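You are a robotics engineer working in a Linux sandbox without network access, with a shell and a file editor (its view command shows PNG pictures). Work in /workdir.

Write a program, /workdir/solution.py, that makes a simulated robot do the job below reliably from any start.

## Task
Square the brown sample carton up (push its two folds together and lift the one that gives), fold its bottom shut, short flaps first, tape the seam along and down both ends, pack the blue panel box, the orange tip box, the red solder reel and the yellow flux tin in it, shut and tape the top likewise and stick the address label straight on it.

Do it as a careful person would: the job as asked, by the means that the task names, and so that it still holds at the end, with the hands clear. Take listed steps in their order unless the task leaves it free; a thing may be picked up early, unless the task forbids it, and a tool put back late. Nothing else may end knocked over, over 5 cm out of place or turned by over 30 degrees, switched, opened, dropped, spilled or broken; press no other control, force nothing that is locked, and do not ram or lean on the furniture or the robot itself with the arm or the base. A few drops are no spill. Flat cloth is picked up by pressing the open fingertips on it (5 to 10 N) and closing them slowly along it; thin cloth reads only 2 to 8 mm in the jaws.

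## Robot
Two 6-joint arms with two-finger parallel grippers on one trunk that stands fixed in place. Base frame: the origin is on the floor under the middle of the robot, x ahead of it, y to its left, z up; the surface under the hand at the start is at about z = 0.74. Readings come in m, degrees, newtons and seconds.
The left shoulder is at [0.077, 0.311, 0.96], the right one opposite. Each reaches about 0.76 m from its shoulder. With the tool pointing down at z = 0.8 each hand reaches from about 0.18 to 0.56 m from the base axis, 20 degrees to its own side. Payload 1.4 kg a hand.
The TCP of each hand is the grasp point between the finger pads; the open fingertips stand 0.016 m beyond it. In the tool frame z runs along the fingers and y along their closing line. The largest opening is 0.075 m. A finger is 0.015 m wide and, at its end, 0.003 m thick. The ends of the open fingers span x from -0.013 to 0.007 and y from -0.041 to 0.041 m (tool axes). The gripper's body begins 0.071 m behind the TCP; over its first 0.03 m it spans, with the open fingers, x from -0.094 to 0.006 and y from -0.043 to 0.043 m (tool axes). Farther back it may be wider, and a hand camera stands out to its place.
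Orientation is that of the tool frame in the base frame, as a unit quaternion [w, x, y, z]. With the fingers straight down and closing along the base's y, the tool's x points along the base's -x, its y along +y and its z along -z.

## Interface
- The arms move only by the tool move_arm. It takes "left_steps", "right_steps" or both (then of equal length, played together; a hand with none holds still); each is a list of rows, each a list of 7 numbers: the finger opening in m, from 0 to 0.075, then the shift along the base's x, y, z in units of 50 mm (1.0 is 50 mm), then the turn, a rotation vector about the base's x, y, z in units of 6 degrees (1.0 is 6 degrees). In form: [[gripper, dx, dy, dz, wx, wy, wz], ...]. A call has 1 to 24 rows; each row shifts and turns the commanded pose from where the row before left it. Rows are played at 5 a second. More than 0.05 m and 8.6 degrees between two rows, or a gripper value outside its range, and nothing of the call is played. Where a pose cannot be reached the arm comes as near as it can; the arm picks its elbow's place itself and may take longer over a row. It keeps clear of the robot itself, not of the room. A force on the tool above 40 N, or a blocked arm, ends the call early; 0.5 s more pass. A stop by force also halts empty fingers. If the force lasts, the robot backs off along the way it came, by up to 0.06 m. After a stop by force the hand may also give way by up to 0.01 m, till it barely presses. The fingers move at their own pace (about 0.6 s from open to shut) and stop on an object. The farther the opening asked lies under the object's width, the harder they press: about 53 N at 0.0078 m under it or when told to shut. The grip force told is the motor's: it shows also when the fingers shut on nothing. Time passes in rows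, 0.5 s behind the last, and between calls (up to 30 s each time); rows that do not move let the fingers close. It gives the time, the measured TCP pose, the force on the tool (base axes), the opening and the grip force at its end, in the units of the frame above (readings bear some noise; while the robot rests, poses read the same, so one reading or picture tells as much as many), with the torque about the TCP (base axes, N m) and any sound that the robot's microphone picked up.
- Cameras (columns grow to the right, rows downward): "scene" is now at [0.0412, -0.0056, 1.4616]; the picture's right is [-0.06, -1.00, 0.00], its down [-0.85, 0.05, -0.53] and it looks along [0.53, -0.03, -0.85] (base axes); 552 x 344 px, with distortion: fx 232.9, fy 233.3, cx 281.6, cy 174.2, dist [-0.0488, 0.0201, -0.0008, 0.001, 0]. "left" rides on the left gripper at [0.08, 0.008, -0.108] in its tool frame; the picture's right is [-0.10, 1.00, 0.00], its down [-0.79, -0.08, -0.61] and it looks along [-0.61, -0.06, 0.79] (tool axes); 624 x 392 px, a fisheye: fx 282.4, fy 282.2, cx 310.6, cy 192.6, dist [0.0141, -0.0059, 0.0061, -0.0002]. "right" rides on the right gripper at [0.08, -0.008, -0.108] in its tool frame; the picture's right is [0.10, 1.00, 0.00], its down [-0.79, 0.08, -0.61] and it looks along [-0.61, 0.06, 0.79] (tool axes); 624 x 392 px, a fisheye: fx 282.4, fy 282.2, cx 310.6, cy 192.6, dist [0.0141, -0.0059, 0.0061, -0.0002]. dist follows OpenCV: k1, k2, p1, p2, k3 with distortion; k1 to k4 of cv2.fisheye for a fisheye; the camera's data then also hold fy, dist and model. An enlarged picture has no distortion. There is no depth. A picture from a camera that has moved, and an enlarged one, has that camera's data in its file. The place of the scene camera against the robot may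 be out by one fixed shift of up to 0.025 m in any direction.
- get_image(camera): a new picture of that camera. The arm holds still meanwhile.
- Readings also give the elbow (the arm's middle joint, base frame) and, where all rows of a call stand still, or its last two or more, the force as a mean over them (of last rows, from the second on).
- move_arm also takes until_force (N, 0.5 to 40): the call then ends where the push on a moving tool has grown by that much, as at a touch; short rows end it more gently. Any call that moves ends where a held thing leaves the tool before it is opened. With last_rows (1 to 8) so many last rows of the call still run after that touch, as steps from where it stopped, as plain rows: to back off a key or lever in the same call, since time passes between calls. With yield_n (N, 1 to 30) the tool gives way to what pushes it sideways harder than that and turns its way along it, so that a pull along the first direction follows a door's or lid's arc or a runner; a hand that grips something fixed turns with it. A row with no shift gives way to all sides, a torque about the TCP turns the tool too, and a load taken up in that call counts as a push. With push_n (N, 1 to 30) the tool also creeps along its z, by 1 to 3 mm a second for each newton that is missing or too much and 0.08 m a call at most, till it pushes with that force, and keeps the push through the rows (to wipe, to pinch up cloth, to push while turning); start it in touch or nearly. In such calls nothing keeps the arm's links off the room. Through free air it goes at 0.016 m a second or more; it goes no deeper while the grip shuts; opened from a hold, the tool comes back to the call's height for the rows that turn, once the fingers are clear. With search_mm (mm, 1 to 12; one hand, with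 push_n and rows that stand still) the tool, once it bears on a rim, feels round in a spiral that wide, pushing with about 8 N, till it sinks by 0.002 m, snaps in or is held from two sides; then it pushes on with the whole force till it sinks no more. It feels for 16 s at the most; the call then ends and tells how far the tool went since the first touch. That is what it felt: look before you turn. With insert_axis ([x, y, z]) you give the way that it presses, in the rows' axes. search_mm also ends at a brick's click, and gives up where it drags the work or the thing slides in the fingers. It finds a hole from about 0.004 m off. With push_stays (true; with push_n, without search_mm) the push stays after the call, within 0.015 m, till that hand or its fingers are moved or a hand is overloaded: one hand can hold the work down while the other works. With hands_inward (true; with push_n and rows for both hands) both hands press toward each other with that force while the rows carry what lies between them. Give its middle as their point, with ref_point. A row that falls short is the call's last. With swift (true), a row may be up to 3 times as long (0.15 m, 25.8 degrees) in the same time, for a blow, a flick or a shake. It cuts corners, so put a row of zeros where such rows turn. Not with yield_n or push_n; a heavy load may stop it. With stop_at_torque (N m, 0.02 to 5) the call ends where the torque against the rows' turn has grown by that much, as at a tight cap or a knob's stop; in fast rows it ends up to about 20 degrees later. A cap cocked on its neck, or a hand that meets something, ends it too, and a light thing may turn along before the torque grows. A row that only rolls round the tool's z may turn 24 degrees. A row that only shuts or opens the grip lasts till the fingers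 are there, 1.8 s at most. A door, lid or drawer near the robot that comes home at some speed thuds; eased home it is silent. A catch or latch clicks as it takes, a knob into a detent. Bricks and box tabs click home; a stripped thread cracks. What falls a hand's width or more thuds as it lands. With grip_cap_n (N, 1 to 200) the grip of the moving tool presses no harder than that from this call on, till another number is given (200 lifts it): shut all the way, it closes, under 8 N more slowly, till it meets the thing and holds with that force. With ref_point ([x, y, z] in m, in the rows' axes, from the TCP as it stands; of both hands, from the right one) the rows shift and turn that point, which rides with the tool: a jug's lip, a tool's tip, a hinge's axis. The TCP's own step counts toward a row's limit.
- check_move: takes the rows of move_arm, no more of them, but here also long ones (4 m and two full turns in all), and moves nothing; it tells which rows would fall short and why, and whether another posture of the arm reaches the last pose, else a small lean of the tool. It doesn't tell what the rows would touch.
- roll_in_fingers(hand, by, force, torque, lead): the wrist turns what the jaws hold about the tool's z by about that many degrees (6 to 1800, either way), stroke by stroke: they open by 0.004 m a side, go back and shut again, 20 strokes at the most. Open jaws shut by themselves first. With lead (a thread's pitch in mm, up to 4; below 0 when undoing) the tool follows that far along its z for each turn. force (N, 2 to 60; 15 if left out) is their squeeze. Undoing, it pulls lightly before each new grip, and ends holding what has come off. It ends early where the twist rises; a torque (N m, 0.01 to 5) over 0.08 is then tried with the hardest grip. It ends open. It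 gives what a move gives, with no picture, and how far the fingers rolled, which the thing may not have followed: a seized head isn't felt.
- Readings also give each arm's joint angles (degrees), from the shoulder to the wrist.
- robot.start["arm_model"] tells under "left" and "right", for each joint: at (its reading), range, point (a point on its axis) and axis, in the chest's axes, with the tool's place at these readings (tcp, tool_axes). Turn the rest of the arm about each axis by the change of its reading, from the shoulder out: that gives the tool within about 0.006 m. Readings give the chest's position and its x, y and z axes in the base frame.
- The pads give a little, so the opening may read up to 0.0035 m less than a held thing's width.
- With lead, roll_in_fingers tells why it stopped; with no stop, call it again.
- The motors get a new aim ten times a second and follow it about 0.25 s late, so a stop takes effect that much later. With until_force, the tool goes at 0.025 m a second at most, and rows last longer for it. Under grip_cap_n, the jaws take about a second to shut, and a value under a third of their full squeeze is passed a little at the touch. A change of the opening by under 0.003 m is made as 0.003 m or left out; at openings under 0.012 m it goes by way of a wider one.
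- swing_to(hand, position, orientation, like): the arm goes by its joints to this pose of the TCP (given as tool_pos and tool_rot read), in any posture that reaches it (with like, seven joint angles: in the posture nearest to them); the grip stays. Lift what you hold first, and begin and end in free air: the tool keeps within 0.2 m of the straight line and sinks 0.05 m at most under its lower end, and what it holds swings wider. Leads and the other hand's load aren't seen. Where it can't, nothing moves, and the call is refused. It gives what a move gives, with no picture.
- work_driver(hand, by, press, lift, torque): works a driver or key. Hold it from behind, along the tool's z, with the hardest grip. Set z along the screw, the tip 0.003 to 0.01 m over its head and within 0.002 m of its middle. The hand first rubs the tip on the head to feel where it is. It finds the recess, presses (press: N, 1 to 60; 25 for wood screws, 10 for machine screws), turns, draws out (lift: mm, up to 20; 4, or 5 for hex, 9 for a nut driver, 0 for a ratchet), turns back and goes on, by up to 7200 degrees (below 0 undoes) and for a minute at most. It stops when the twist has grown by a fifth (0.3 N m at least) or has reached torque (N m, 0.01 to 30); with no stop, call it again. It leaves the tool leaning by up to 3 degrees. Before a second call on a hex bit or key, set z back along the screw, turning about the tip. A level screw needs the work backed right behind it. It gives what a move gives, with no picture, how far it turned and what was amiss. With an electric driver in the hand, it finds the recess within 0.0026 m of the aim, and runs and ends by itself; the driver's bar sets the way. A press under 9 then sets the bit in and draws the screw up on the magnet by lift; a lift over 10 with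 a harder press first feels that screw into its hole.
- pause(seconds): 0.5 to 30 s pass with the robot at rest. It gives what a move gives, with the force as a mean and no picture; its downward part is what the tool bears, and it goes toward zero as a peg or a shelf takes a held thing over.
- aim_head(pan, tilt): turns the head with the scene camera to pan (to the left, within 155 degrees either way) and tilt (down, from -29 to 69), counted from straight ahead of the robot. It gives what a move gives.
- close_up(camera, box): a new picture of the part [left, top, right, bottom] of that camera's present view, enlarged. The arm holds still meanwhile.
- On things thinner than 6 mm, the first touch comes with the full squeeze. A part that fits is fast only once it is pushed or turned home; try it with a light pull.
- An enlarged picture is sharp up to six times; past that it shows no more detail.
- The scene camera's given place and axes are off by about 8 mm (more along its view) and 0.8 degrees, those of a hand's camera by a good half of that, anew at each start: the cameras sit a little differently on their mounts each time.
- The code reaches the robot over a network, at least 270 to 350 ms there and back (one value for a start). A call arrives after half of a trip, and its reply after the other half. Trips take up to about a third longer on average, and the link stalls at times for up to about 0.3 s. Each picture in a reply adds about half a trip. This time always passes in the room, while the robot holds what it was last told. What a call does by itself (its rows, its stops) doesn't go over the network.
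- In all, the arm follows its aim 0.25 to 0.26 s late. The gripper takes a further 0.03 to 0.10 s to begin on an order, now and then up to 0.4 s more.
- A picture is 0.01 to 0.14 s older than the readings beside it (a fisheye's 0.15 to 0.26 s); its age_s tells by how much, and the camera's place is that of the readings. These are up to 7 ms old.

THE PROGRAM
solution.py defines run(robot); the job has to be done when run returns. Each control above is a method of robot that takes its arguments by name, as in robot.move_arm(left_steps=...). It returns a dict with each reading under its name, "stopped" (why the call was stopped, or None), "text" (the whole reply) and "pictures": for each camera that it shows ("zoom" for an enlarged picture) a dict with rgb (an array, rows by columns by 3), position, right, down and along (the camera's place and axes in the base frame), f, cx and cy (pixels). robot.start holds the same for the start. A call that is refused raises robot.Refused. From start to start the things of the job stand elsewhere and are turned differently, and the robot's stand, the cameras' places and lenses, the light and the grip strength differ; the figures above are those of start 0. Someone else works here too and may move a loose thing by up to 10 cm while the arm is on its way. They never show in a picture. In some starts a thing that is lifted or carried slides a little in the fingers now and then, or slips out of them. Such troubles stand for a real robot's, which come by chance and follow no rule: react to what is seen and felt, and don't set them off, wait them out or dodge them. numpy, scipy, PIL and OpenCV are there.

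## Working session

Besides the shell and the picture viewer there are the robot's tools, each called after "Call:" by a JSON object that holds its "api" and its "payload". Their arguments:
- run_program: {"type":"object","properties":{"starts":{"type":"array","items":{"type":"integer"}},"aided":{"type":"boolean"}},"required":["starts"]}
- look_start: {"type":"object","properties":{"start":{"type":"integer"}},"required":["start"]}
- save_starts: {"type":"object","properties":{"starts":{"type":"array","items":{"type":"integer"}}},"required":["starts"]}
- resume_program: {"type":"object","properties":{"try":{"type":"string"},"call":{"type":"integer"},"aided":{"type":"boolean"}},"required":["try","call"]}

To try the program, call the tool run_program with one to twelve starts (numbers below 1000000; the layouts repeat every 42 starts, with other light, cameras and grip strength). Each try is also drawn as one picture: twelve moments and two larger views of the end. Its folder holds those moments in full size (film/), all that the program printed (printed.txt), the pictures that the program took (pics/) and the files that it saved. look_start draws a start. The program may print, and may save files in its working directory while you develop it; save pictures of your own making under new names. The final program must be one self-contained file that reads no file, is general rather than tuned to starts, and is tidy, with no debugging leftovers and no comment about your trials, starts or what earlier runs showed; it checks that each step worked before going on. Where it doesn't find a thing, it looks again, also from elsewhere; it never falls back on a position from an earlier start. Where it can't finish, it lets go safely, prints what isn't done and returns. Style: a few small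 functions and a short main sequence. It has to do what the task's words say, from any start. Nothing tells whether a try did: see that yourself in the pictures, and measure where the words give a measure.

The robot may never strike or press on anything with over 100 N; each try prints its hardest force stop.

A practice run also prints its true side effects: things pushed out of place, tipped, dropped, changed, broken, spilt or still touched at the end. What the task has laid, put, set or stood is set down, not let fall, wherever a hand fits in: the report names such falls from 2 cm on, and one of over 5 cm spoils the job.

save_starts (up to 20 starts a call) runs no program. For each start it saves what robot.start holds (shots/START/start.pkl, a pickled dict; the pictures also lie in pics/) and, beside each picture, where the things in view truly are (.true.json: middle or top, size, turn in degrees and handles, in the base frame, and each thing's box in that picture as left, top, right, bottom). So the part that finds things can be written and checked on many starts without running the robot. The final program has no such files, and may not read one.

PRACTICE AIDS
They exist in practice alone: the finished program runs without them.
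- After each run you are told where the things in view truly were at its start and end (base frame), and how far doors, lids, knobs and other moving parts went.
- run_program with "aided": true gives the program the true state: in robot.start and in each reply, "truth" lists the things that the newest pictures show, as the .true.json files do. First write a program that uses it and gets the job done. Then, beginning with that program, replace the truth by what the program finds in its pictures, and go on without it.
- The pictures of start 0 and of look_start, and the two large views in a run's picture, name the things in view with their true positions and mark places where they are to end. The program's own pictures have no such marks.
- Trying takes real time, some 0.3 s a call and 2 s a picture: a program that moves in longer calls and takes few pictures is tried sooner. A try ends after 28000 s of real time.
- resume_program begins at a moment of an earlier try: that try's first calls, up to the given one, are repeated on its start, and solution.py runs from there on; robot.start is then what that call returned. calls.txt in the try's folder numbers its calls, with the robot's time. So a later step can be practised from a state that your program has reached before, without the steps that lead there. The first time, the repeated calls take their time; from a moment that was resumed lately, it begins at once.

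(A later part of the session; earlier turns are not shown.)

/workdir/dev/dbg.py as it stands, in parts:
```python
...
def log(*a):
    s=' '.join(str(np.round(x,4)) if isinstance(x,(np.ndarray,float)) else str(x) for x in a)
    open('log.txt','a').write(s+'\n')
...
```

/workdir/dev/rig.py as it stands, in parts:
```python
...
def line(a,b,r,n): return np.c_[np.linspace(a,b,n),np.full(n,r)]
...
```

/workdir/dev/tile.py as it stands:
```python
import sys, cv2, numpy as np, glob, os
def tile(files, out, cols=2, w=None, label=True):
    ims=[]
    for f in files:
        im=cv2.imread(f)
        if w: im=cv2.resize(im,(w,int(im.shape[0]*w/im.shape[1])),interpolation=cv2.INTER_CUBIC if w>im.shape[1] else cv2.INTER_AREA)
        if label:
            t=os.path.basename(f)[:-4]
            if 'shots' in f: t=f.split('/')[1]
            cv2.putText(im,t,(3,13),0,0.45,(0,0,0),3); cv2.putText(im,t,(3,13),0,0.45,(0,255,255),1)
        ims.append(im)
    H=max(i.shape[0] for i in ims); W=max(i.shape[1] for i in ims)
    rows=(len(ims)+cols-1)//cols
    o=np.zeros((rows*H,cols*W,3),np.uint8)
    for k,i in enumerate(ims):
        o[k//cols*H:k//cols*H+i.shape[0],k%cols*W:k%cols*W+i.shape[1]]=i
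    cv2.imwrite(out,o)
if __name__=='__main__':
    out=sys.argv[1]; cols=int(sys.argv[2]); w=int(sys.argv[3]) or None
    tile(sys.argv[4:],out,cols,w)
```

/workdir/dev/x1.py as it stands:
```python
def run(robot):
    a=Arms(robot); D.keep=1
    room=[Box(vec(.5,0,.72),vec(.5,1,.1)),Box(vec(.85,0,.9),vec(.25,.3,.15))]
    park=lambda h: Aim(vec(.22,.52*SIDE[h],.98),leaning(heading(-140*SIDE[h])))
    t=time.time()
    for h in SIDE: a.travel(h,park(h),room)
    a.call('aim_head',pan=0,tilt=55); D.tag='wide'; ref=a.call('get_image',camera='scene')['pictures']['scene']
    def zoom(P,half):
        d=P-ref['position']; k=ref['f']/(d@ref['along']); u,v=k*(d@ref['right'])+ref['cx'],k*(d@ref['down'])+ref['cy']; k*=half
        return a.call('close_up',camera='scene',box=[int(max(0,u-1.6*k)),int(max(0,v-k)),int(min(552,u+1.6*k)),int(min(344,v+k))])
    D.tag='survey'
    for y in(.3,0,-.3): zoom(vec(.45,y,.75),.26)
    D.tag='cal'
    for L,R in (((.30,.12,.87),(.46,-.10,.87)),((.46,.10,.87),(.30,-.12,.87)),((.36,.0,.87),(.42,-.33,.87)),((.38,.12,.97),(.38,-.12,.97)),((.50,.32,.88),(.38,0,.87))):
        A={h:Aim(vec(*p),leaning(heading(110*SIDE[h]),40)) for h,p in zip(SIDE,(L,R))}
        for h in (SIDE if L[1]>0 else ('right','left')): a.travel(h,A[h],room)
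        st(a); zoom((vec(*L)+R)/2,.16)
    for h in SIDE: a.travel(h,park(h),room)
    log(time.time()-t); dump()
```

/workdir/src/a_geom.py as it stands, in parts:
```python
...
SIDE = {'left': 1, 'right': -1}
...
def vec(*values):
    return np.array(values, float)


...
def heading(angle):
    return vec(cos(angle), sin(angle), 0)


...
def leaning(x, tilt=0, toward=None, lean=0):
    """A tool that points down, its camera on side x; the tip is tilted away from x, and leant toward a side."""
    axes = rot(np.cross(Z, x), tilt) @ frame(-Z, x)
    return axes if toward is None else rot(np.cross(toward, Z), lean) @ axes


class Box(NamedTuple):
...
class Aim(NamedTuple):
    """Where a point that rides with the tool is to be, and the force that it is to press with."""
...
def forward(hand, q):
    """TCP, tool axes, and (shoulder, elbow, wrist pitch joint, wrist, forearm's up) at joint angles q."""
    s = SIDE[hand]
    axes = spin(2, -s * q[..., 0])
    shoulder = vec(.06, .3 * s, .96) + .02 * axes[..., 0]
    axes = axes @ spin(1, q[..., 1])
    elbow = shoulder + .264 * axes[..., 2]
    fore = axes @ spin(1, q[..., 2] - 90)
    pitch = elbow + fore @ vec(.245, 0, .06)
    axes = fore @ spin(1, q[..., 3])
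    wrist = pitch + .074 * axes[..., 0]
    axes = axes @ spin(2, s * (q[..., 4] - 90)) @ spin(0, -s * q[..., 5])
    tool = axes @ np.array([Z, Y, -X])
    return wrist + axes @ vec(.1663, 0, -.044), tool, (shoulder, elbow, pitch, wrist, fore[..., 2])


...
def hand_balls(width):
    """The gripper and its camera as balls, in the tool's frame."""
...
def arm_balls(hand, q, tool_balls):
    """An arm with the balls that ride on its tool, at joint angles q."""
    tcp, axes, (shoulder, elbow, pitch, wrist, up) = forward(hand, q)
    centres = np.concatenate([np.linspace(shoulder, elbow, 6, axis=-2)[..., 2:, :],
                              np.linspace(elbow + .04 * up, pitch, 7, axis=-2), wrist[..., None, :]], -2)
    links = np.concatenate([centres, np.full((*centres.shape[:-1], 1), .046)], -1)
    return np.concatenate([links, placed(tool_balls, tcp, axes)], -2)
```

View /workdir/view/a.png

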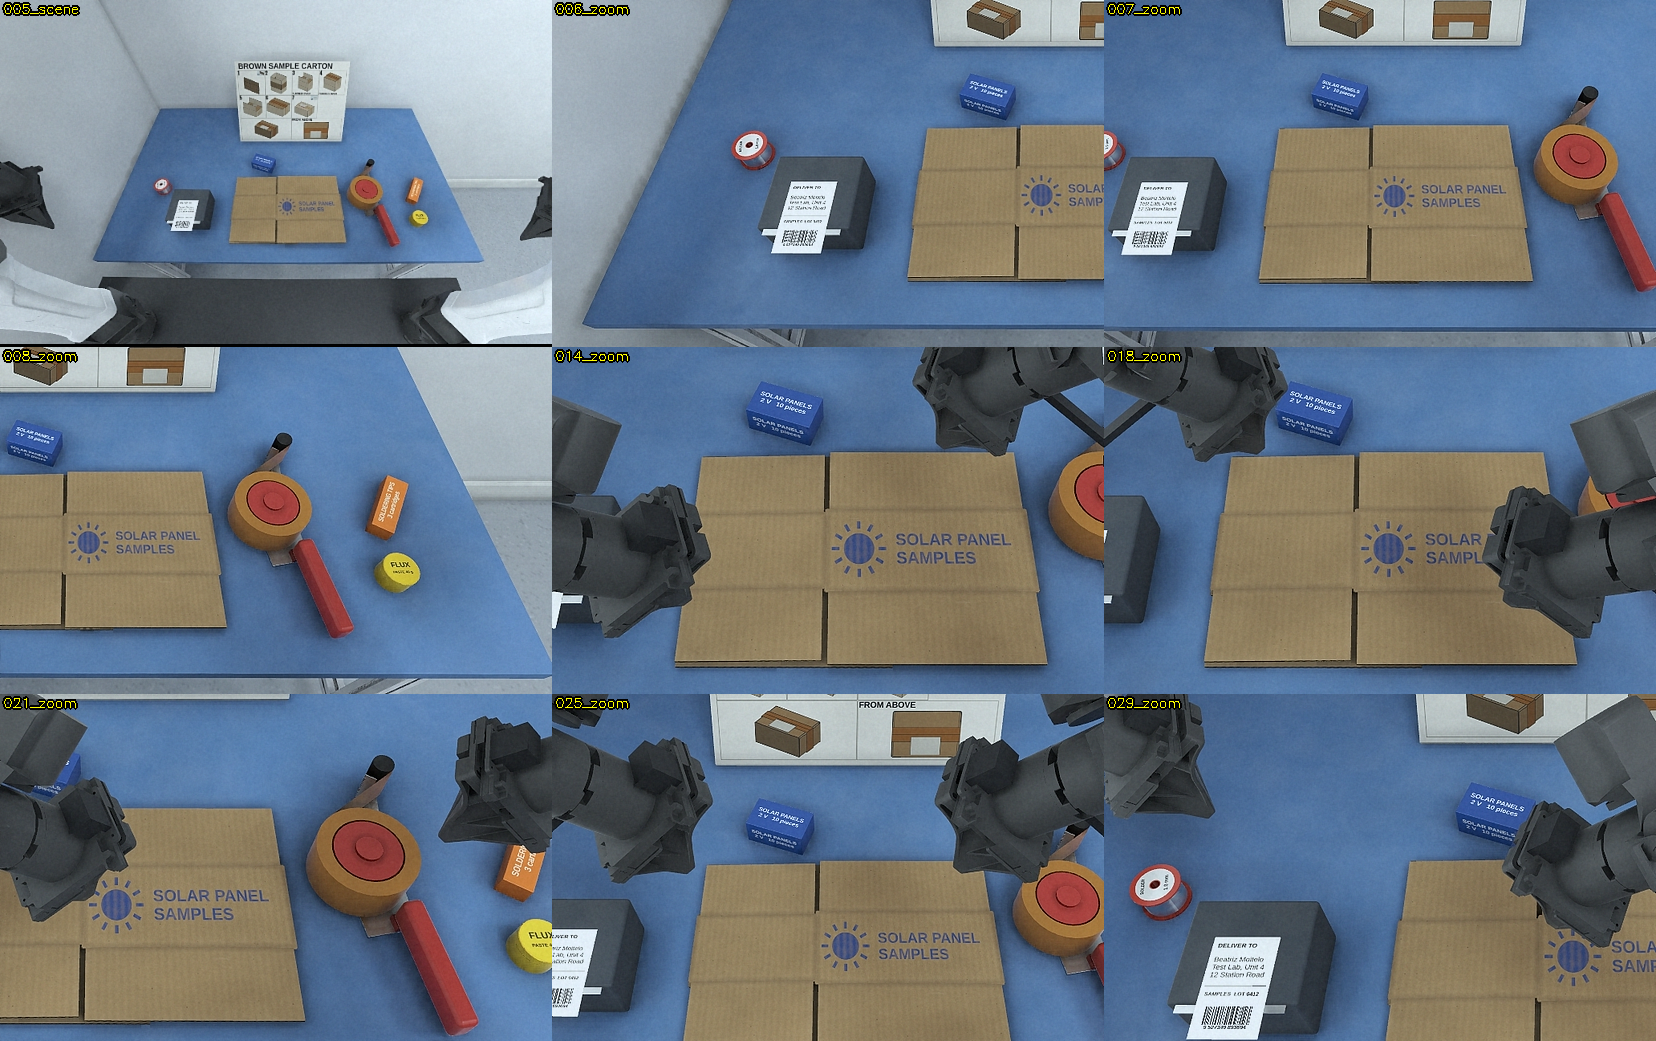

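```bash
cd /workdir; grep -c leant runs/043_*/log.txt; cat > dev/ov.py <<'E'
import pickle,sys
old={}; exec(open('/workdir/dev/base.py').read(),old); exec(open('/workdir/dev/rig.py').read(),old)
exec(open('/workdir/src/a_geom.py').read())
project,on_z=old['project'],old['on_z']
tiles=[]
for s in (0,3,7,9,13,18):
    st=pickle.load(open(f'shots/{s}/start.pkl','rb')); pic=st['pictures']['scene']; im=cv2.resize(pic['rgb'][...,::-1],None,fx=1.75,fy=1.75)
    for h in SIDE:
        B=arm_balls(h,np.delete(st[h+'_joint angles'],2),hand_balls(st[h+'_gripper_width']))
        for b in B:
            d=(b[:3]-pic['position'])@pic['along']
            if d>.1:
                u=project(pic,b[:3])*1.75
                if abs(u).max()<3000: cv2.circle(im,tuple(u.astype(int)),int(1.75*b[3]*pic['f']/d),(0,255,0),1)
    tiles.append(im)
cv2.imwrite('view/a.png',np.vstack([np.hstack(tiles[i:i+2]) for i in (0,2,4)]))
for s in range(20):
    st=pickle.load(open(f'shots/{s}/start.pkl','rb')); pic=st['pictures']['scene']; rgb=pic['rgb'].astype(float)
    m=(rgb[...,2]>1.35*rgb[...,0])&(rgb[...,2]>70); m=cv2.morphologyEx(m.astype('u1'),cv2.MORPH_OPEN,np.ones((3,3)))
    P=on_z(pic,np.argwhere(m)[:,::-1],.74); P=P[(abs(P[:,1])<1)&(P[:,0]<1.3)]
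    print(s,np.round(np.percentile(P[:,0],[.2,99.8]),2),np.round(np.percentile(P[:,1],[.2,99.8]),2),end=' | ')
E
python3 dev/ov.py
```

```text
runs/043_start1/log.txt:0
runs/043_start13/log.txt:0
runs/043_start15/log.txt:0
runs/043_start2/log.txt:9
runs/043_start8/log.txt:0
runs/043_start9/log.txt:8
0 [0.22 0.93] [-0.63  0.59] | 1 [0.35 1.08] [-0.59  0.63] | 2 [0.24 0.94] [-0.62  0.58] | 3 [0.25 0.96] [-0.59  0.64] | 4 [0.32 1.05] [-0.66  0.56] | 5 [0.27 0.96] [-0.55  0.63] | 6 [0.19 0.88] [-0.58  0.61] | 7 [0.22 0.92] [-0.67  0.52] | 8 [0.22 0.86] [-0.57  0.64] | 9 [0.22 0.95] [-0.63  0.6 ] | 10 [0.3  1.01] [-0.63  0.58] | 11 [0.35 1.06] [-0.6   0.59] | 12 [0.19 0.88] [-0.63  0.56] | 13 [0.23 0.94] [-0.58  0.62] | 14 [0.27 0.98] [-0.69  0.51] | 15 [0.23 0.91] [-0.58  0.62] | 16 [0.17 0.87] [-0.59  0.62] | 17 [0.28 0.99] [-0.59  0.61] | 18 [0.24 0.96] [-0.69  0.53] | 19 [0.19 0.89] [-0.58  0.63] | 
```

View /workdir/view/a.png

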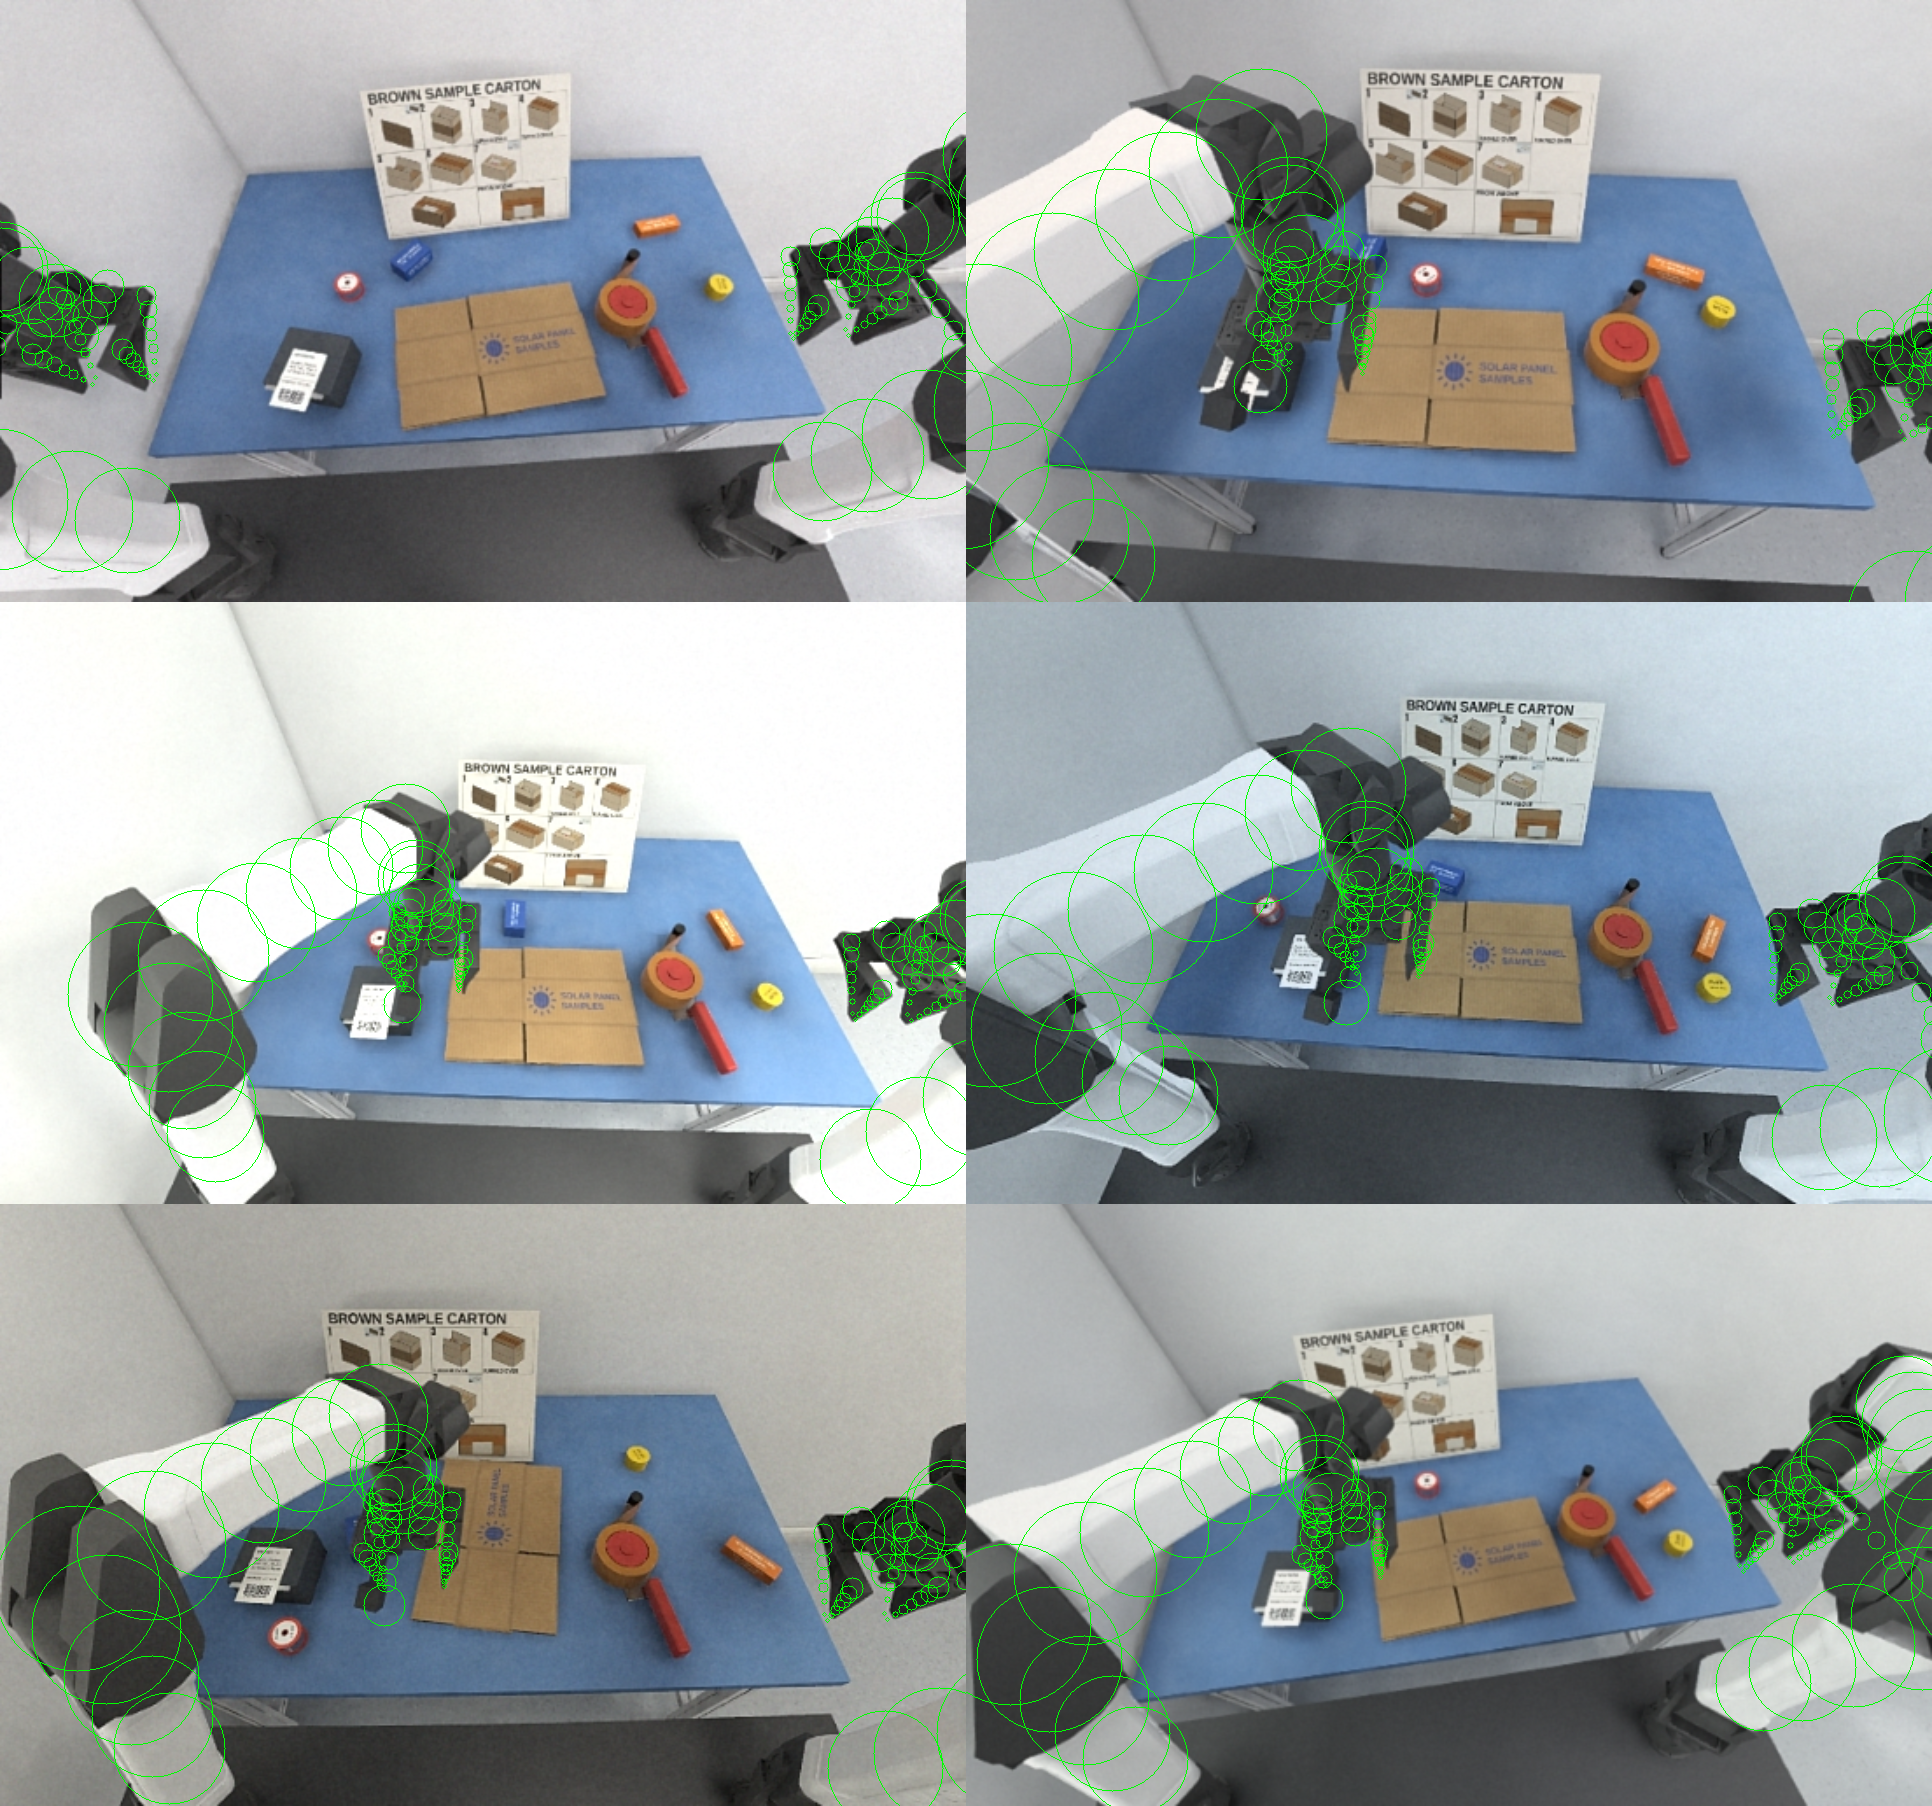

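```bash
cd /workdir; python3 - <<'E'
import re
s=open('src/a_geom.py').read()
s=s.replace('''    """TCP, tool axes, and (shoulder, elbow, wrist pitch joint, wrist, forearm's up) at joint angles q."""''','''    """TCP, tool axes, and the points that outline the links, at joint angles q."""''')
s=s.replace('''    wrist = pitch + .074 * axes[..., 0]
''','''    wrist = pitch + .074 * axes[..., 0]
    outline = shoulder, elbow, elbow + .05 * fore[..., 2], pitch, wrist, wrist + .04 * axes[..., 2]
''')
s=s.replace('''    tool = axes @ np.array([Z, Y, -X])
    return wrist + axes @ vec(.1663, 0, -.044), tool, (shoulder, elbow, pitch, wrist, fore[..., 2])''','''    return wrist + axes @ vec(.1663, 0, -.044), axes @ np.array([Z, Y, -X]), outline''')
s=s.replace('''    tcp, axes, (shoulder, elbow, pitch, wrist, up) = forward(hand, q)
    centres = np.concatenate([np.linspace(shoulder, elbow, 6, axis=-2)[..., 2:, :],
                              np.linspace(elbow + .04 * up, pitch, 7, axis=-2), wrist[..., None, :]], -2)''','''    tcp, axes, (shoulder, elbow, crook, pitch, wrist, motor) = forward(hand, q)
    centres = np.concatenate([np.linspace(shoulder, elbow, 6, axis=-2)[..., 2:, :],
                              np.linspace(crook, pitch, 7, axis=-2), np.stack([wrist, motor], -2)], -2)''')
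open('src/a_geom.py','w').write(s)
E
cat > dev/col.py <<'E'
import pickle,glob,numpy as np,cv2
tiles=[]
for d in sorted(glob.glob('runs/043_*')):
    P=pickle.load(open(d+'/pics.pkl','rb'))
    rgb=np.vstack([cv2.blur(p['pic']['rgb'],(3,3)).reshape(-1,3) for p in P if p['tag']=='survey']+[cv2.blur(P[4]['pic']['rgb'],(3,3)).reshape(-1,3)]).astype(float)
    L=np.log(rgb+8); blue=(L[:,2]-L[:,0]>.35); ref=np.median(L[blue],0); print(d,np.round(np.exp(ref)-8),[p['pic']['rgb'].shape[:2] for p in P[:5]])
    L=L-ref+np.log(np.array([70,110,165.])+8); a=L[:,0]-L[:,1]; b=L[:,2]-L[:,1]
    im=np.full((600,600,3),255,'u1')
    for g in np.arange(-2,2,.25):
        c=(150,150,150) if abs(g-round(g))<.01 else (230,230,230)
        cv2.line(im,(int((g+1)*240),0),(int((g+1)*240),600),c); cv2.line(im,(0,int((1-g)*240)),(600,int((1-g)*240)),c)
    u=np.clip((a+1)*240,0,599).astype(int); v=np.clip((1-b)*240,0,599).astype(int)
    n=np.zeros((600,600)); np.add.at(n,(v,u),1); k=cv2.blur(n,(3,3))[v,u]>.7
    im[v[k],u[k]]=np.clip(np.exp(L[k])-8,0,255)[:,::-1]; tiles.append(im)
cv2.imwrite('view/a.png',np.vstack([np.hstack(tiles[:3]),np.hstack(tiles[3:])]))
E
python3 dev/col.py
```

```text
runs/043_start1 [ 94. 122. 160.] [(344, 552), (347, 552), (347, 552), (347, 552), (347, 552)]
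runs/043_start13 [ 82. 107. 137.] [(344, 552), (347, 552), (347, 552), (347, 552), (347, 552)]
runs/043_start15 [104. 126. 155.] [(344, 552), (347, 552), (347, 552), (347, 552), (347, 552)]
runs/043_start2 [ 90. 117. 154.] [(344, 552), (347, 552), (347, 552), (347, 552), (347, 552)]
runs/043_start8 [ 85. 112. 148.] [(344, 552), (347, 552), (347, 552), (347, 552), (347, 552)]
runs/043_start9 [ 80. 114. 158.] [(344, 552), (347, 552), (347, 552), (347, 552), (347, 552)]
```

View /workdir/view/a.png

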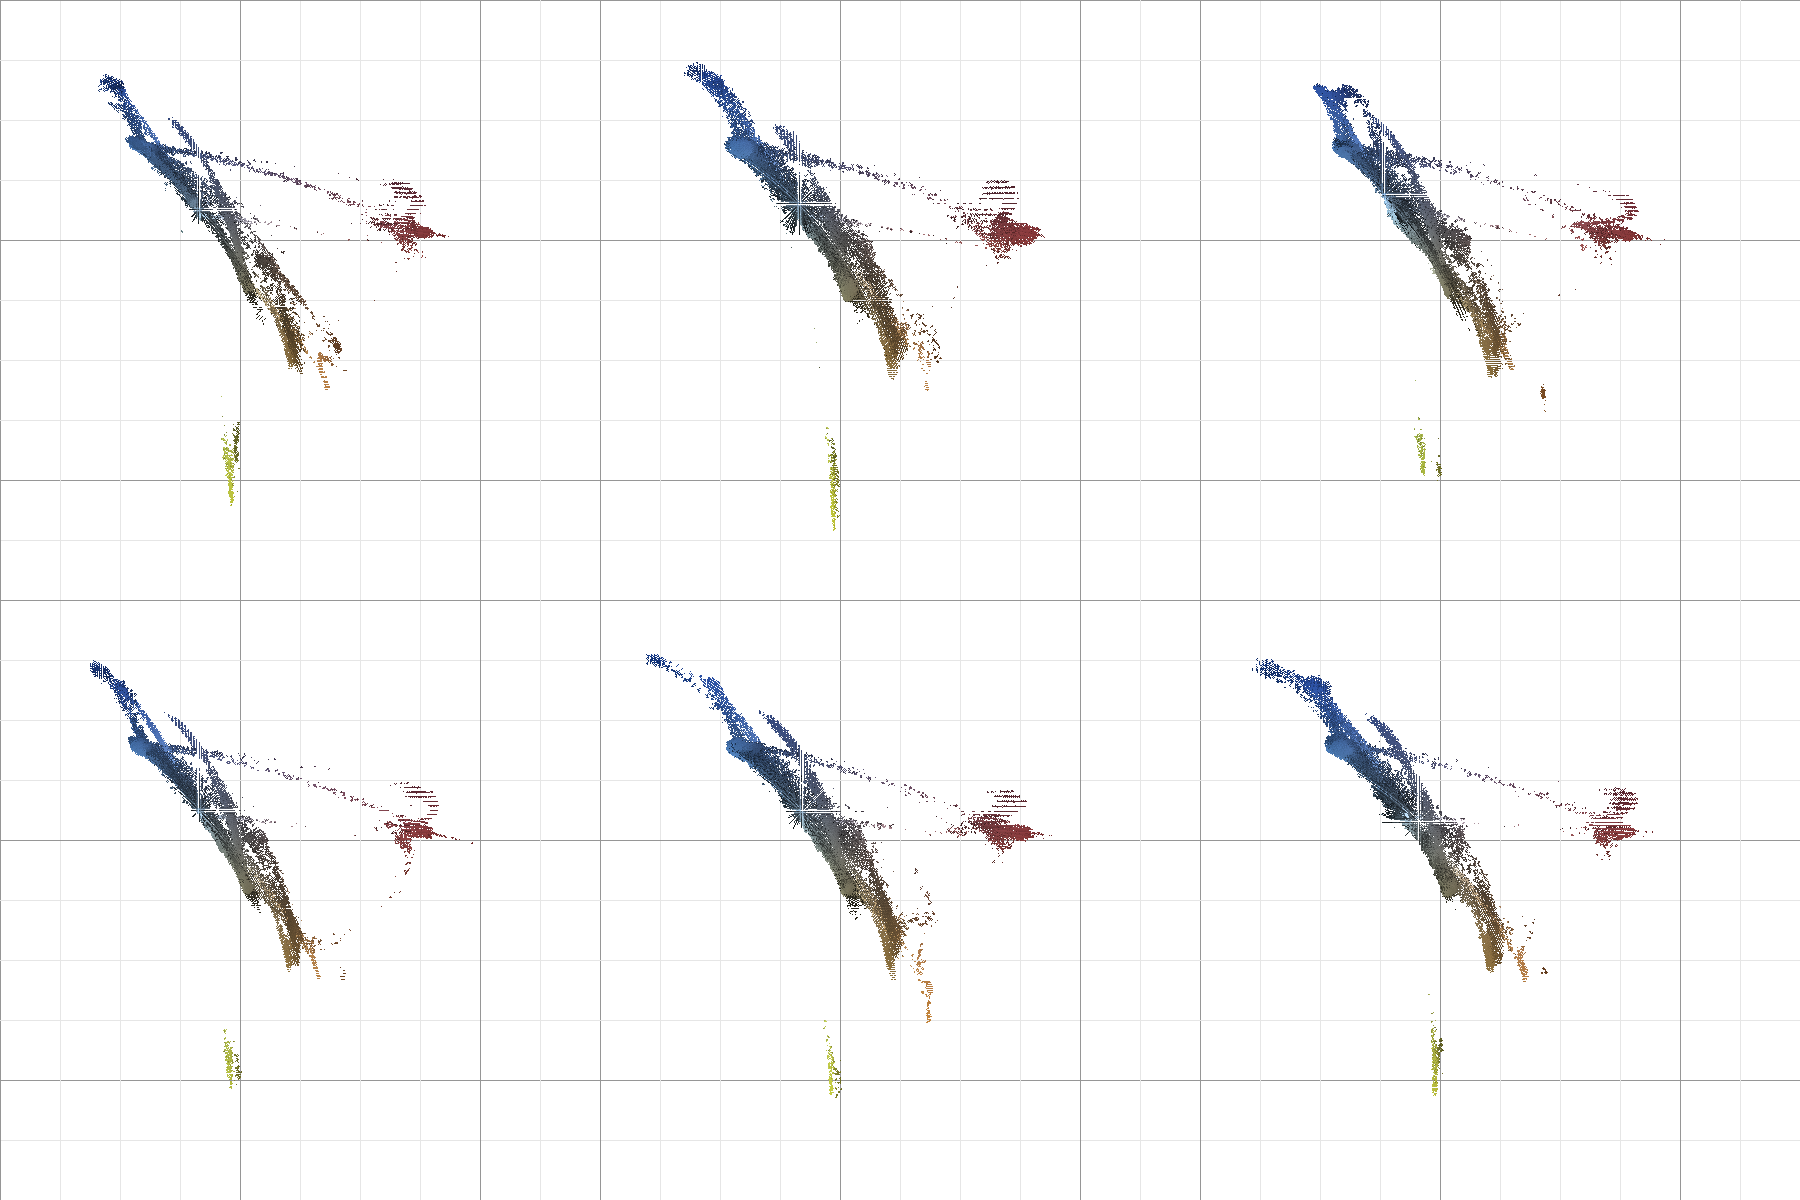

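```bash
cd /workdir; python3 - <<'E'
s=open('dev/x1.py').read()
s=s.replace("Box(vec(.85,0,.9),vec(.25,.3,.15))]","Box(vec(.85,0,.9),vec(.25,.3,.15)),Box(vec(.5,.75,1),vec(1,.2,1))]")
s=s.replace("Aim(vec(.22,.52*SIDE[h],.98),leaning(heading(-140*SIDE[h])))","Aim(vec(.25,.40*SIDE[h],.99),leaning(heading(-160*SIDE[h])))")
s=s.replace("for y in(.3,0,-.3): zoom(vec(.45,y,.75),.26)","for y in(.25,-.25): zoom(vec(.45,y,.75),.26)")
s=s.replace("(((.30,.12,.87),(.46,-.10,.87)),((.46,.10,.87),(.30,-.12,.87)),((.36,.0,.87),(.42,-.33,.87)),((.38,.12,.97),(.38,-.12,.97)),((.50,.32,.88),(.38,0,.87)))","(((.28,.12,.86),(.50,-.10,.86)),((.50,.10,.86),(.28,-.12,.86)),((.36,-.04,.86),(.44,-.30,.86)),((.38,.07,.97),(.38,-.07,.97)),((.50,.26,.86),(.38,.04,.86)))")
s=s.replace("leaning(heading(110*SIDE[h]),40)","leaning(-X,15,-SIDE[h]*Y,35)")
s=s.replace("(SIDE if L[1]>0 else ('right','left'))","(SIDE if L[1]>.08 else ('right','left'))")
open('dev/x1.py','w').write(s)
E
dev/mk dev/dbg.py dev/x1.py; python3 dev/fake.py 1 2 7 14 15 18; cat /tmp/fake/log.txt; python3 -c "
import pickle,cv2,numpy as np
P=pickle.load(open('runs/043_start9/pics.pkl','rb')); a=P[1]['pic']['rgb']; b=cv2.imread('runs/043_start9/pics/006_zoom.png')[...,::-1]; print(a.dtype,a[100,300],b[100,300],abs(a.astype(int)-b).max())"
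```

```text
12:00:08
1 calls 15 0.1s
2 calls 15 0.1s
7 calls 15 0.1s
14 calls 15 0.1s
15 calls 15 0.1s
18 calls 15 0.1s
#123 t=4.200000000000001  L [280 120 860] e [0 0 0] F [0 0 0] w 0.0 R [ 500 -100  860] e [0 0 0] F [-1  0  0] w 0.0
#126 t=6.5999999999999925  L [500 100 860] e [0 0 0] F [0 0 0] w 0.0 R [ 280 -120  860] e [0 0 0] F [-1  0  0] w 0.0
#129 t=8.199999999999987  L [360 -40 860] e [0 0 0] F [0 0 0] w 0.0 R [ 440 -300  860] e [0 0 0] F [-1  0  0] w 0.0
#132 t=9.699999999999982  L [380  70 970] e [0 0 0] F [0 0 0] w 0.0 R [380 -70 970] e [0 0 0] F [-1  0  0] w 0.0
#135 t=10.999999999999977  L [500 260 860] e [0 0 0] F [0 0 0] w 0.0 R [380  40 860] e [0 0 0] F [-1  0  0] w 0.0
0.0978
uint8 [ 83 120 164] [ 83 120 164] 0
```

Call:
{"api": "run_program", "payload": {"starts": [2,7,14,15], "aided": true}}

```text
start 2: the program ran to its end; ended at 46 s after 23 calls; force stops 0; side effects: none; picture: runs/044_start2/film.png
truly, at the start (base frame, m): blue panel box middle [0.688, 0.23, 0.759], turned 129.0 degrees; brown sample carton inside top [0.448, 0.078, 0.818], turned -108.0 degrees; orange tip box middle [0.605, -0.501, 0.752], turned 126.0 degrees; red solder reel middle [0.488, 0.402, 0.756], turned -18.0 degrees; yellow flux tin middle [0.416, -0.482, 0.755], turned -78.0 degrees; address label middle [0.445, 0.285, 0.815], turned -96.0 degrees; label feeder middle [0.477, 0.282, 0.777], turned -96.0 degrees; brown sample carton left bottom flap middle [0.42, 0.124, 0.748], turned to 0.0 degrees (shut 90.0, open 0.0); brown sample carton front bottom flap middle [0.406, 0.091, 0.742], turned to 0.0 degrees (shut 90.0, open 0.0); brown sample carton back bottom flap middle [0.36, -0.052, 0.751], turned to 0.0 degrees (shut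 90.0, open 0.0); brown sample carton left wall middle [0.499, 0.099, 0.748], turned to 2.0 degrees (shut 90.0, open 0.0); brown sample carton back wall middle [0.443, -0.078, 0.751], turned to 178.0 degrees (shut 90.0, open 0.0); brown sample carton left top flap middle [0.577, 0.074, 0.748], turned to 0.0 degrees (shut 90.0, open 0.0); brown sample carton front top flap middle [0.57, 0.039, 0.742], turned to 0.0 degrees (shut 90.0, open 0.0); brown sample carton back top flap middle [0.525, -0.104, 0.751], turned to 0.0 degrees (shut 90.0, open 0.0); red tape gun middle [0.469, -0.306, 0.769], turned 10.0 degrees
truly, at the end (base frame, m): brown sample carton middle [0.488, 0.065, 0.742], turned -108.0 degrees; blue panel box middle [0.688, 0.23, 0.759], turned 129.0 degrees; brown sample carton inside top [0.448, 0.078, 0.818], turned -108.0 degrees; orange tip box middle [0.605, -0.501, 0.752], turned 126.0 degrees; red solder reel middle [0.488, 0.402, 0.756], turned -18.0 degrees; yellow flux tin middle [0.416, -0.482, 0.755], turned -78.0 degrees; address label middle [0.445, 0.285, 0.815], turned -96.0 degrees; label feeder middle [0.477, 0.282, 0.777], turned -96.0 degrees; red tape gun middle [0.469, -0.306, 0.769], turned 10.0 degrees; brown sample carton left bottom flap middle [0.42, 0.124, 0.748], turned to 0.0 degrees (shut 90.0, open 0.0); brown sample carton right bottom flap middle [0.353, -0.086, 0.744], turned to -0.0 degrees (shut 90.0, open 0.0); brown sample carton front bottom flap middle [0.406, 0.091, 0.742], turned to 0.0 degrees (shut 90.0, open 0.0); brown sample carton right wall middle [0.432, -0.111, 0.744], turned to 2.0 degrees (shut 90.0, open 0.0); brown sample carton back bottom flap middle [0.36, -0.052, 0.751], turned to 0.0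 degrees (shut 90.0, open 0.0)
truly, parts that move: brown sample carton left bottom flap turns from 90 (shut) to 0 (open) degrees: 0 at the start, 0 to 0 on the way, 0 at the end; brown sample carton front bottom flap turns from 90 (shut) to 0 (open) degrees: 0 at the start, 0 to 0 on the way, 0 at the end; brown sample carton back bottom flap turns from 90 (shut) to 0 (open) degrees: 0 at the start, 0 to 0 on the way, 0 at the end; brown sample carton left wall turns from 90 (shut) to 0 (open) degrees: 2 at the start, 2 to 2 on the way, 2 at the end; brown sample carton back wall turns from 90 (shut) to 0 (open) degrees: 178 at the start, 178 to 178 on the way, 178 at the end; brown sample carton left top flap turns from 90 (shut) to 0 (open) degrees: 0 at the start, 0 to 0 on the way, 0 at the end; brown sample carton front top flap turns from 90 (shut) to 0 (open) degrees: 0 at the start, 0 to 0 on the way, 0 at the end; brown sample carton back top flap turns from 90 (shut) to 0 (open) degrees: 0 at the start, 0 to 0 on the way, 0 at the end

start 7: the program ran to its end; ended at 47 s after 23 calls; force stops 0; side effects: none; picture: runs/044_start7/film.png
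truly, at the start (base frame, m): blue panel box middle [0.608, -0.023, 0.759], turned -2.0 degrees; brown sample carton inside top [0.368, 0.0, 0.818], turned -90.0 degrees; orange tip box middle [0.598, -0.509, 0.752], turned 11.0 degrees; red solder reel middle [0.534, 0.273, 0.756], turned 178.0 degrees; yellow flux tin middle [0.427, -0.537, 0.755], turned 127.0 degrees; address label middle [0.348, 0.235, 0.815], turned -90.0 degrees; brown sample carton left bottom flap middle [0.328, 0.035, 0.748], turned to 0.0 degrees (shut 90.0, open 0.0); label feeder middle [0.381, 0.235, 0.777], turned -90.0 degrees; brown sample carton left wall middle [0.41, 0.035, 0.748], turned to 2.0 degrees (shut 90.0, open 0.0); brown sample carton front bottom flap middle [0.324, 0.0, 0.742], turned to 0.0 degrees (shut 90.0, open 0.0); brown sample carton left top flap middle [0.492, 0.035, 0.748], turned to 0.0 degrees (shut 90.0, open 0.0); red tape gun middle [0.419, -0.356, 0.769], turned 10.0 degrees; brown sample carton front top flap middle [0.496, 0.0, 0.742], turned to 0.0 degrees (shut 90.0, open 0.0); brown sample carton back bottom flap middle [0.324, -0.15, 0.751], turned to 0.0 degrees (shut 90.0, open 0.0); brown sample carton back wall middle [0.41, -0.15, 0.751], turned to 178.0 degrees (shut 90.0, open 0.0); brown sample carton right bottom flap middle [0.327, -0.185, 0.744], turned to -0.0 degrees (shut 90.0, open 0.0)
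truly, at the end (base frame, m): brown sample carton middle [0.41, 0.0, 0.742], turned -90.0 degrees; blue panel box middle [0.608, -0.023, 0.759], turned -2.0 degrees; brown sample carton inside top [0.368, 0.0, 0.818], turned -90.0 degrees; orange tip box middle [0.598, -0.509, 0.752], turned 11.0 degrees; red solder reel middle [0.534, 0.273, 0.756], turned 178.0 degrees; yellow flux tin middle [0.427, -0.537, 0.755], turned 127.0 degrees; address label middle [0.348, 0.235, 0.815], turned -90.0 degrees; red tape gun middle [0.419, -0.356, 0.769], turned 10.0 degrees; label feeder middle [0.381, 0.235, 0.777], turned -90.0 degrees; brown sample carton right bottom flap middle [0.327, -0.185, 0.744], turned to -0.0 degrees (shut 90.0, open 0.0); brown sample carton back bottom flap middle [0.324, -0.15, 0.751], turned to 0.0 degrees (shut 90.0, open 0.0); brown sample carton back wall middle [0.41, -0.15, 0.751], turned to 178.0 degrees (shut 90.0, open 0.0); brown sample carton back top flap middle [0.496, -0.15, 0.751], turned to 0.0 degrees (shut 90.0, open 0.0)
truly, parts that move: brown sample carton left bottom flap turns from 90 (shut) to 0 (open) degrees: 0 at the start, 0 to 0 on the way, 0 at the end; brown sample carton left wall turns from 90 (shut) to 0 (open) degrees: 2 at the start, 2 to 2 on the way, 2 at the end; brown sample carton front bottom flap turns from 90 (shut) to 0 (open) degrees: 0 at the start, 0 to 0 on the way, 0 at the end; brown sample carton left top flap turns from 90 (shut) to 0 (open) degrees: 0 at the start, 0 to 0 on the way, 0 at the end; brown sample carton front top flap turns from 90 (shut) to 0 (open) degrees: 0 at the start, 0 to 0 on the way, 0 at the end; brown sample carton back bottom flap turns from 90 (shut) to 0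 (open) degrees: 0 at the start, 0 to 0 on the way, 0 at the end; brown sample carton back wall turns from 90 (shut) to 0 (open) degrees: 178 at the start, 178 to 178 on the way, 178 at the end; brown sample carton right bottom flap turns from 90 (shut) to 0 (open) degrees: -0 at the start, -0 to -0 on the way, -0 at the end

start 14: the program ran to its end; ended at 47 s after 23 calls; force stops 0; side effects: none; picture: runs/044_start14/film.png
truly, at the start (base frame, m): brown sample carton middle [0.418, -0.033, 0.742], turned -79.0 degrees; blue panel box middle [0.508, 0.356, 0.759], turned -116.0 degrees; brown sample carton inside top [0.377, -0.041, 0.818], turned -79.0 degrees; orange tip box middle [0.378, -0.578, 0.752], turned 45.0 degrees; red solder reel middle [0.656, 0.013, 0.756], turned -58.0 degrees; yellow flux tin middle [0.632, -0.551, 0.755], turned -172.0 degrees; address label middle [0.37, 0.19, 0.815], turned -79.0 degrees; brown sample carton left bottom flap middle [0.331, -0.014, 0.748], turned to 0.0 degrees (shut 90.0, open 0.0); label feeder middle [0.403, 0.197, 0.777], turned -79.0 degrees; brown sample carton left wall middle [0.412, 0.002, 0.748], turned to 2.0 degrees (shut 90.0, open 0.0); brown sample carton front bottom flap middle [0.334, -0.049, 0.742], turned to 0.0 degrees (shut 90.0, open 0.0); brown sample carton left top flap middle [0.493, 0.017, 0.748], turned to 0.0 degrees (shut 90.0, open 0.0); brown sample carton front top flap middle [0.503, -0.017, 0.742], turned to 0.0 degrees (shut 90.0, open 0.0); brown sample carton back bottom flap middle [0.361, -0.196, 0.751], turned to 0.0 degrees (shut 90.0, open 0.0); brown sample carton back wall middle [0.446, -0.18, 0.751], turned to 178.0 degrees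 (shut 90.0, open 0.0); red tape gun middle [0.469, -0.356, 0.769], turned 10.0 degrees
truly, at the end (base frame, m): brown sample carton middle [0.418, -0.033, 0.742], turned -79.0 degrees; blue panel box middle [0.508, 0.356, 0.759], turned -116.0 degrees; brown sample carton inside top [0.377, -0.041, 0.818], turned -79.0 degrees; orange tip box middle [0.378, -0.578, 0.752], turned 45.0 degrees; red solder reel middle [0.656, 0.013, 0.756], turned -58.0 degrees; yellow flux tin middle [0.632, -0.551, 0.755], turned -172.0 degrees; address label middle [0.37, 0.19, 0.815], turned -79.0 degrees; label feeder middle [0.403, 0.197, 0.777], turned -79.0 degrees; red tape gun middle [0.469, -0.356, 0.769], turned 10.0 degrees; brown sample carton back bottom flap middle [0.361, -0.196, 0.751], turned to 0.0 degrees (shut 90.0, open 0.0); brown sample carton back wall middle [0.446, -0.18, 0.751], turned to 178.0 degrees (shut 90.0, open 0.0); brown sample carton back top flap middle [0.531, -0.164, 0.751], turned to 0.0 degrees (shut 90.0, open 0.0); brown sample carton front bottom flap middle [0.334, -0.049, 0.742], turned to 0.0 degrees (shut 90.0, open 0.0)
truly, parts that move: brown sample carton left bottom flap turns from 90 (shut) to 0 (open) degrees: 0 at the start, 0 to 0 on the way, 0 at the end; brown sample carton left wall turns from 90 (shut) to 0 (open) degrees: 2 at the start, 2 to 2 on the way, 2 at the end; brown sample carton front bottom flap turns from 90 (shut) to 0 (open) degrees: 0 at the start, 0 to 0 on the way, 0 at the end; brown sample carton left top flap turns from 90 (shut) to 0 (open) degrees: 0 at the start, 0 to 0 on the way, 0 at the end; brown sample carton front top flap turns from 90 (shut) to 0 (open) degrees: 0 at the start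, 0 to 0 on the way, 0 at the end; brown sample carton back bottom flap turns from 90 (shut) to 0 (open) degrees: 0 at the start, 0 to 0 on the way, 0 at the end; brown sample carton back wall turns from 90 (shut) to 0 (open) degrees: 178 at the start, 178 to 178 on the way, 178 at the end; brown sample carton right bottom flap turns from 90 (shut) to 0 (open) degrees: -0 at the start, -0 to -0 on the way, -0 at the end

start 15: the program ran to its end; ended at 46 s after 23 calls; force stops 0; side effects: none; picture: runs/044_start15/film.png
truly, at the start (base frame, m): brown sample carton middle [0.372, 0.114, 0.742], turned -64.0 degrees; blue panel box middle [0.558, 0.073, 0.759], turned -60.0 degrees; brown sample carton inside top [0.334, 0.096, 0.818], turned -64.0 degrees; orange tip box middle [0.673, -0.413, 0.752], turned 159.0 degrees; red solder reel middle [0.448, 0.379, 0.756], turned -38.0 degrees; yellow flux tin middle [0.28, -0.434, 0.755], turned -175.0 degrees; address label middle [0.23, 0.358, 0.815], turned -92.0 degrees; brown sample carton left wall middle [0.357, 0.145, 0.748], turned to 2.0 degrees (shut 90.0, open 0.0); brown sample carton left top flap middle [0.431, 0.181, 0.748], turned to 0.0 degrees (shut 90.0, open 0.0); label feeder middle [0.263, 0.357, 0.777], turned -92.0 degrees; brown sample carton left bottom flap middle [0.283, 0.11, 0.748], turned to 0.0 degrees (shut 90.0, open 0.0); brown sample carton front top flap middle [0.45, 0.151, 0.742], turned to 0.0 degrees (shut 90.0, open 0.0); brown sample carton front bottom flap middle [0.294, 0.076, 0.742], turned to 0.0 degrees (shut 90.0, open 0.0); red tape gun middle [0.369, -0.256, 0.769], turned 10.0 degrees; brown sample carton back wall middle [0.437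, -0.022, 0.751], turned to 178.0 degrees (shut 90.0, open 0.0); brown sample carton back top flap middle [0.515, 0.016, 0.751], turned to 0.0 degrees (shut 90.0, open 0.0)
truly, at the end (base frame, m): brown sample carton middle [0.372, 0.114, 0.742], turned -64.0 degrees; blue panel box middle [0.558, 0.073, 0.759], turned -60.0 degrees; brown sample carton inside top [0.334, 0.096, 0.818], turned -64.0 degrees; orange tip box middle [0.673, -0.413, 0.752], turned 159.0 degrees; red solder reel middle [0.448, 0.379, 0.756], turned -38.0 degrees; yellow flux tin middle [0.28, -0.434, 0.755], turned -175.0 degrees; address label middle [0.23, 0.358, 0.815], turned -92.0 degrees; label feeder middle [0.263, 0.357, 0.777], turned -92.0 degrees; red tape gun middle [0.369, -0.256, 0.769], turned 10.0 degrees; brown sample carton left wall middle [0.357, 0.145, 0.748], turned to 2.0 degrees (shut 90.0, open 0.0); brown sample carton left top flap middle [0.431, 0.181, 0.748], turned to 0.0 degrees (shut 90.0, open 0.0); brown sample carton left bottom flap middle [0.283, 0.11, 0.748], turned to 0.0 degrees (shut 90.0, open 0.0); brown sample carton front top flap middle [0.45, 0.151, 0.742], turned to 0.0 degrees (shut 90.0, open 0.0); brown sample carton front bottom flap middle [0.294, 0.076, 0.742], turned to 0.0 degrees (shut 90.0, open 0.0); brown sample carton right bottom flap middle [0.377, -0.089, 0.744], turned to -0.0 degrees (shut 90.0, open 0.0); brown sample carton back bottom flap middle [0.359, -0.059, 0.751], turned to 0.0 degrees (shut 90.0, open 0.0)
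truly, parts that move: brown sample carton left wall turns from 90 (shut) to 0 (open) degrees: 2 at the start, 2 to 2 on the way, 2 at the end; brown sample carton left top flap turns from 90 (shut) to 0 (open) degrees: 0 at the start, 0 to 0 on the way, 0 at the end; brown sample carton left bottom flap turns from 90 (shut) to 0 (open) degrees: 0 at the start, 0 to 0 on the way, 0 at the end; brown sample carton front top flap turns from 90 (shut) to 0 (open) degrees: 0 at the start, 0 to 0 on the way, 0 at the end; brown sample carton front bottom flap turns from 90 (shut) to 0 (open) degrees: 0 at the start, 0 to 0 on the way, 0 at the end; brown sample carton back wall turns from 90 (shut) to 0 (open) degrees: 178 at the start, 178 to 178 on the way, 178 at the end; brown sample carton back top flap turns from 90 (shut) to 0 (open) degrees: 0 at the start, 0 to 0 on the way, 0 at the end; brown sample carton right bottom flap turns from 90 (shut) to 0 (open) degrees: -0 at the start, -0 to -0 on the way, -0 at the end
```

```bash
cd /workdir; grep ! runs/044_*/log.txt; python3 dev/tile.py view/a.png 3 552 $(ls runs/044_start7/pics/*.png | grep -E "scene|zoom" | grep -v /000_)
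```

```text
(no output)
```

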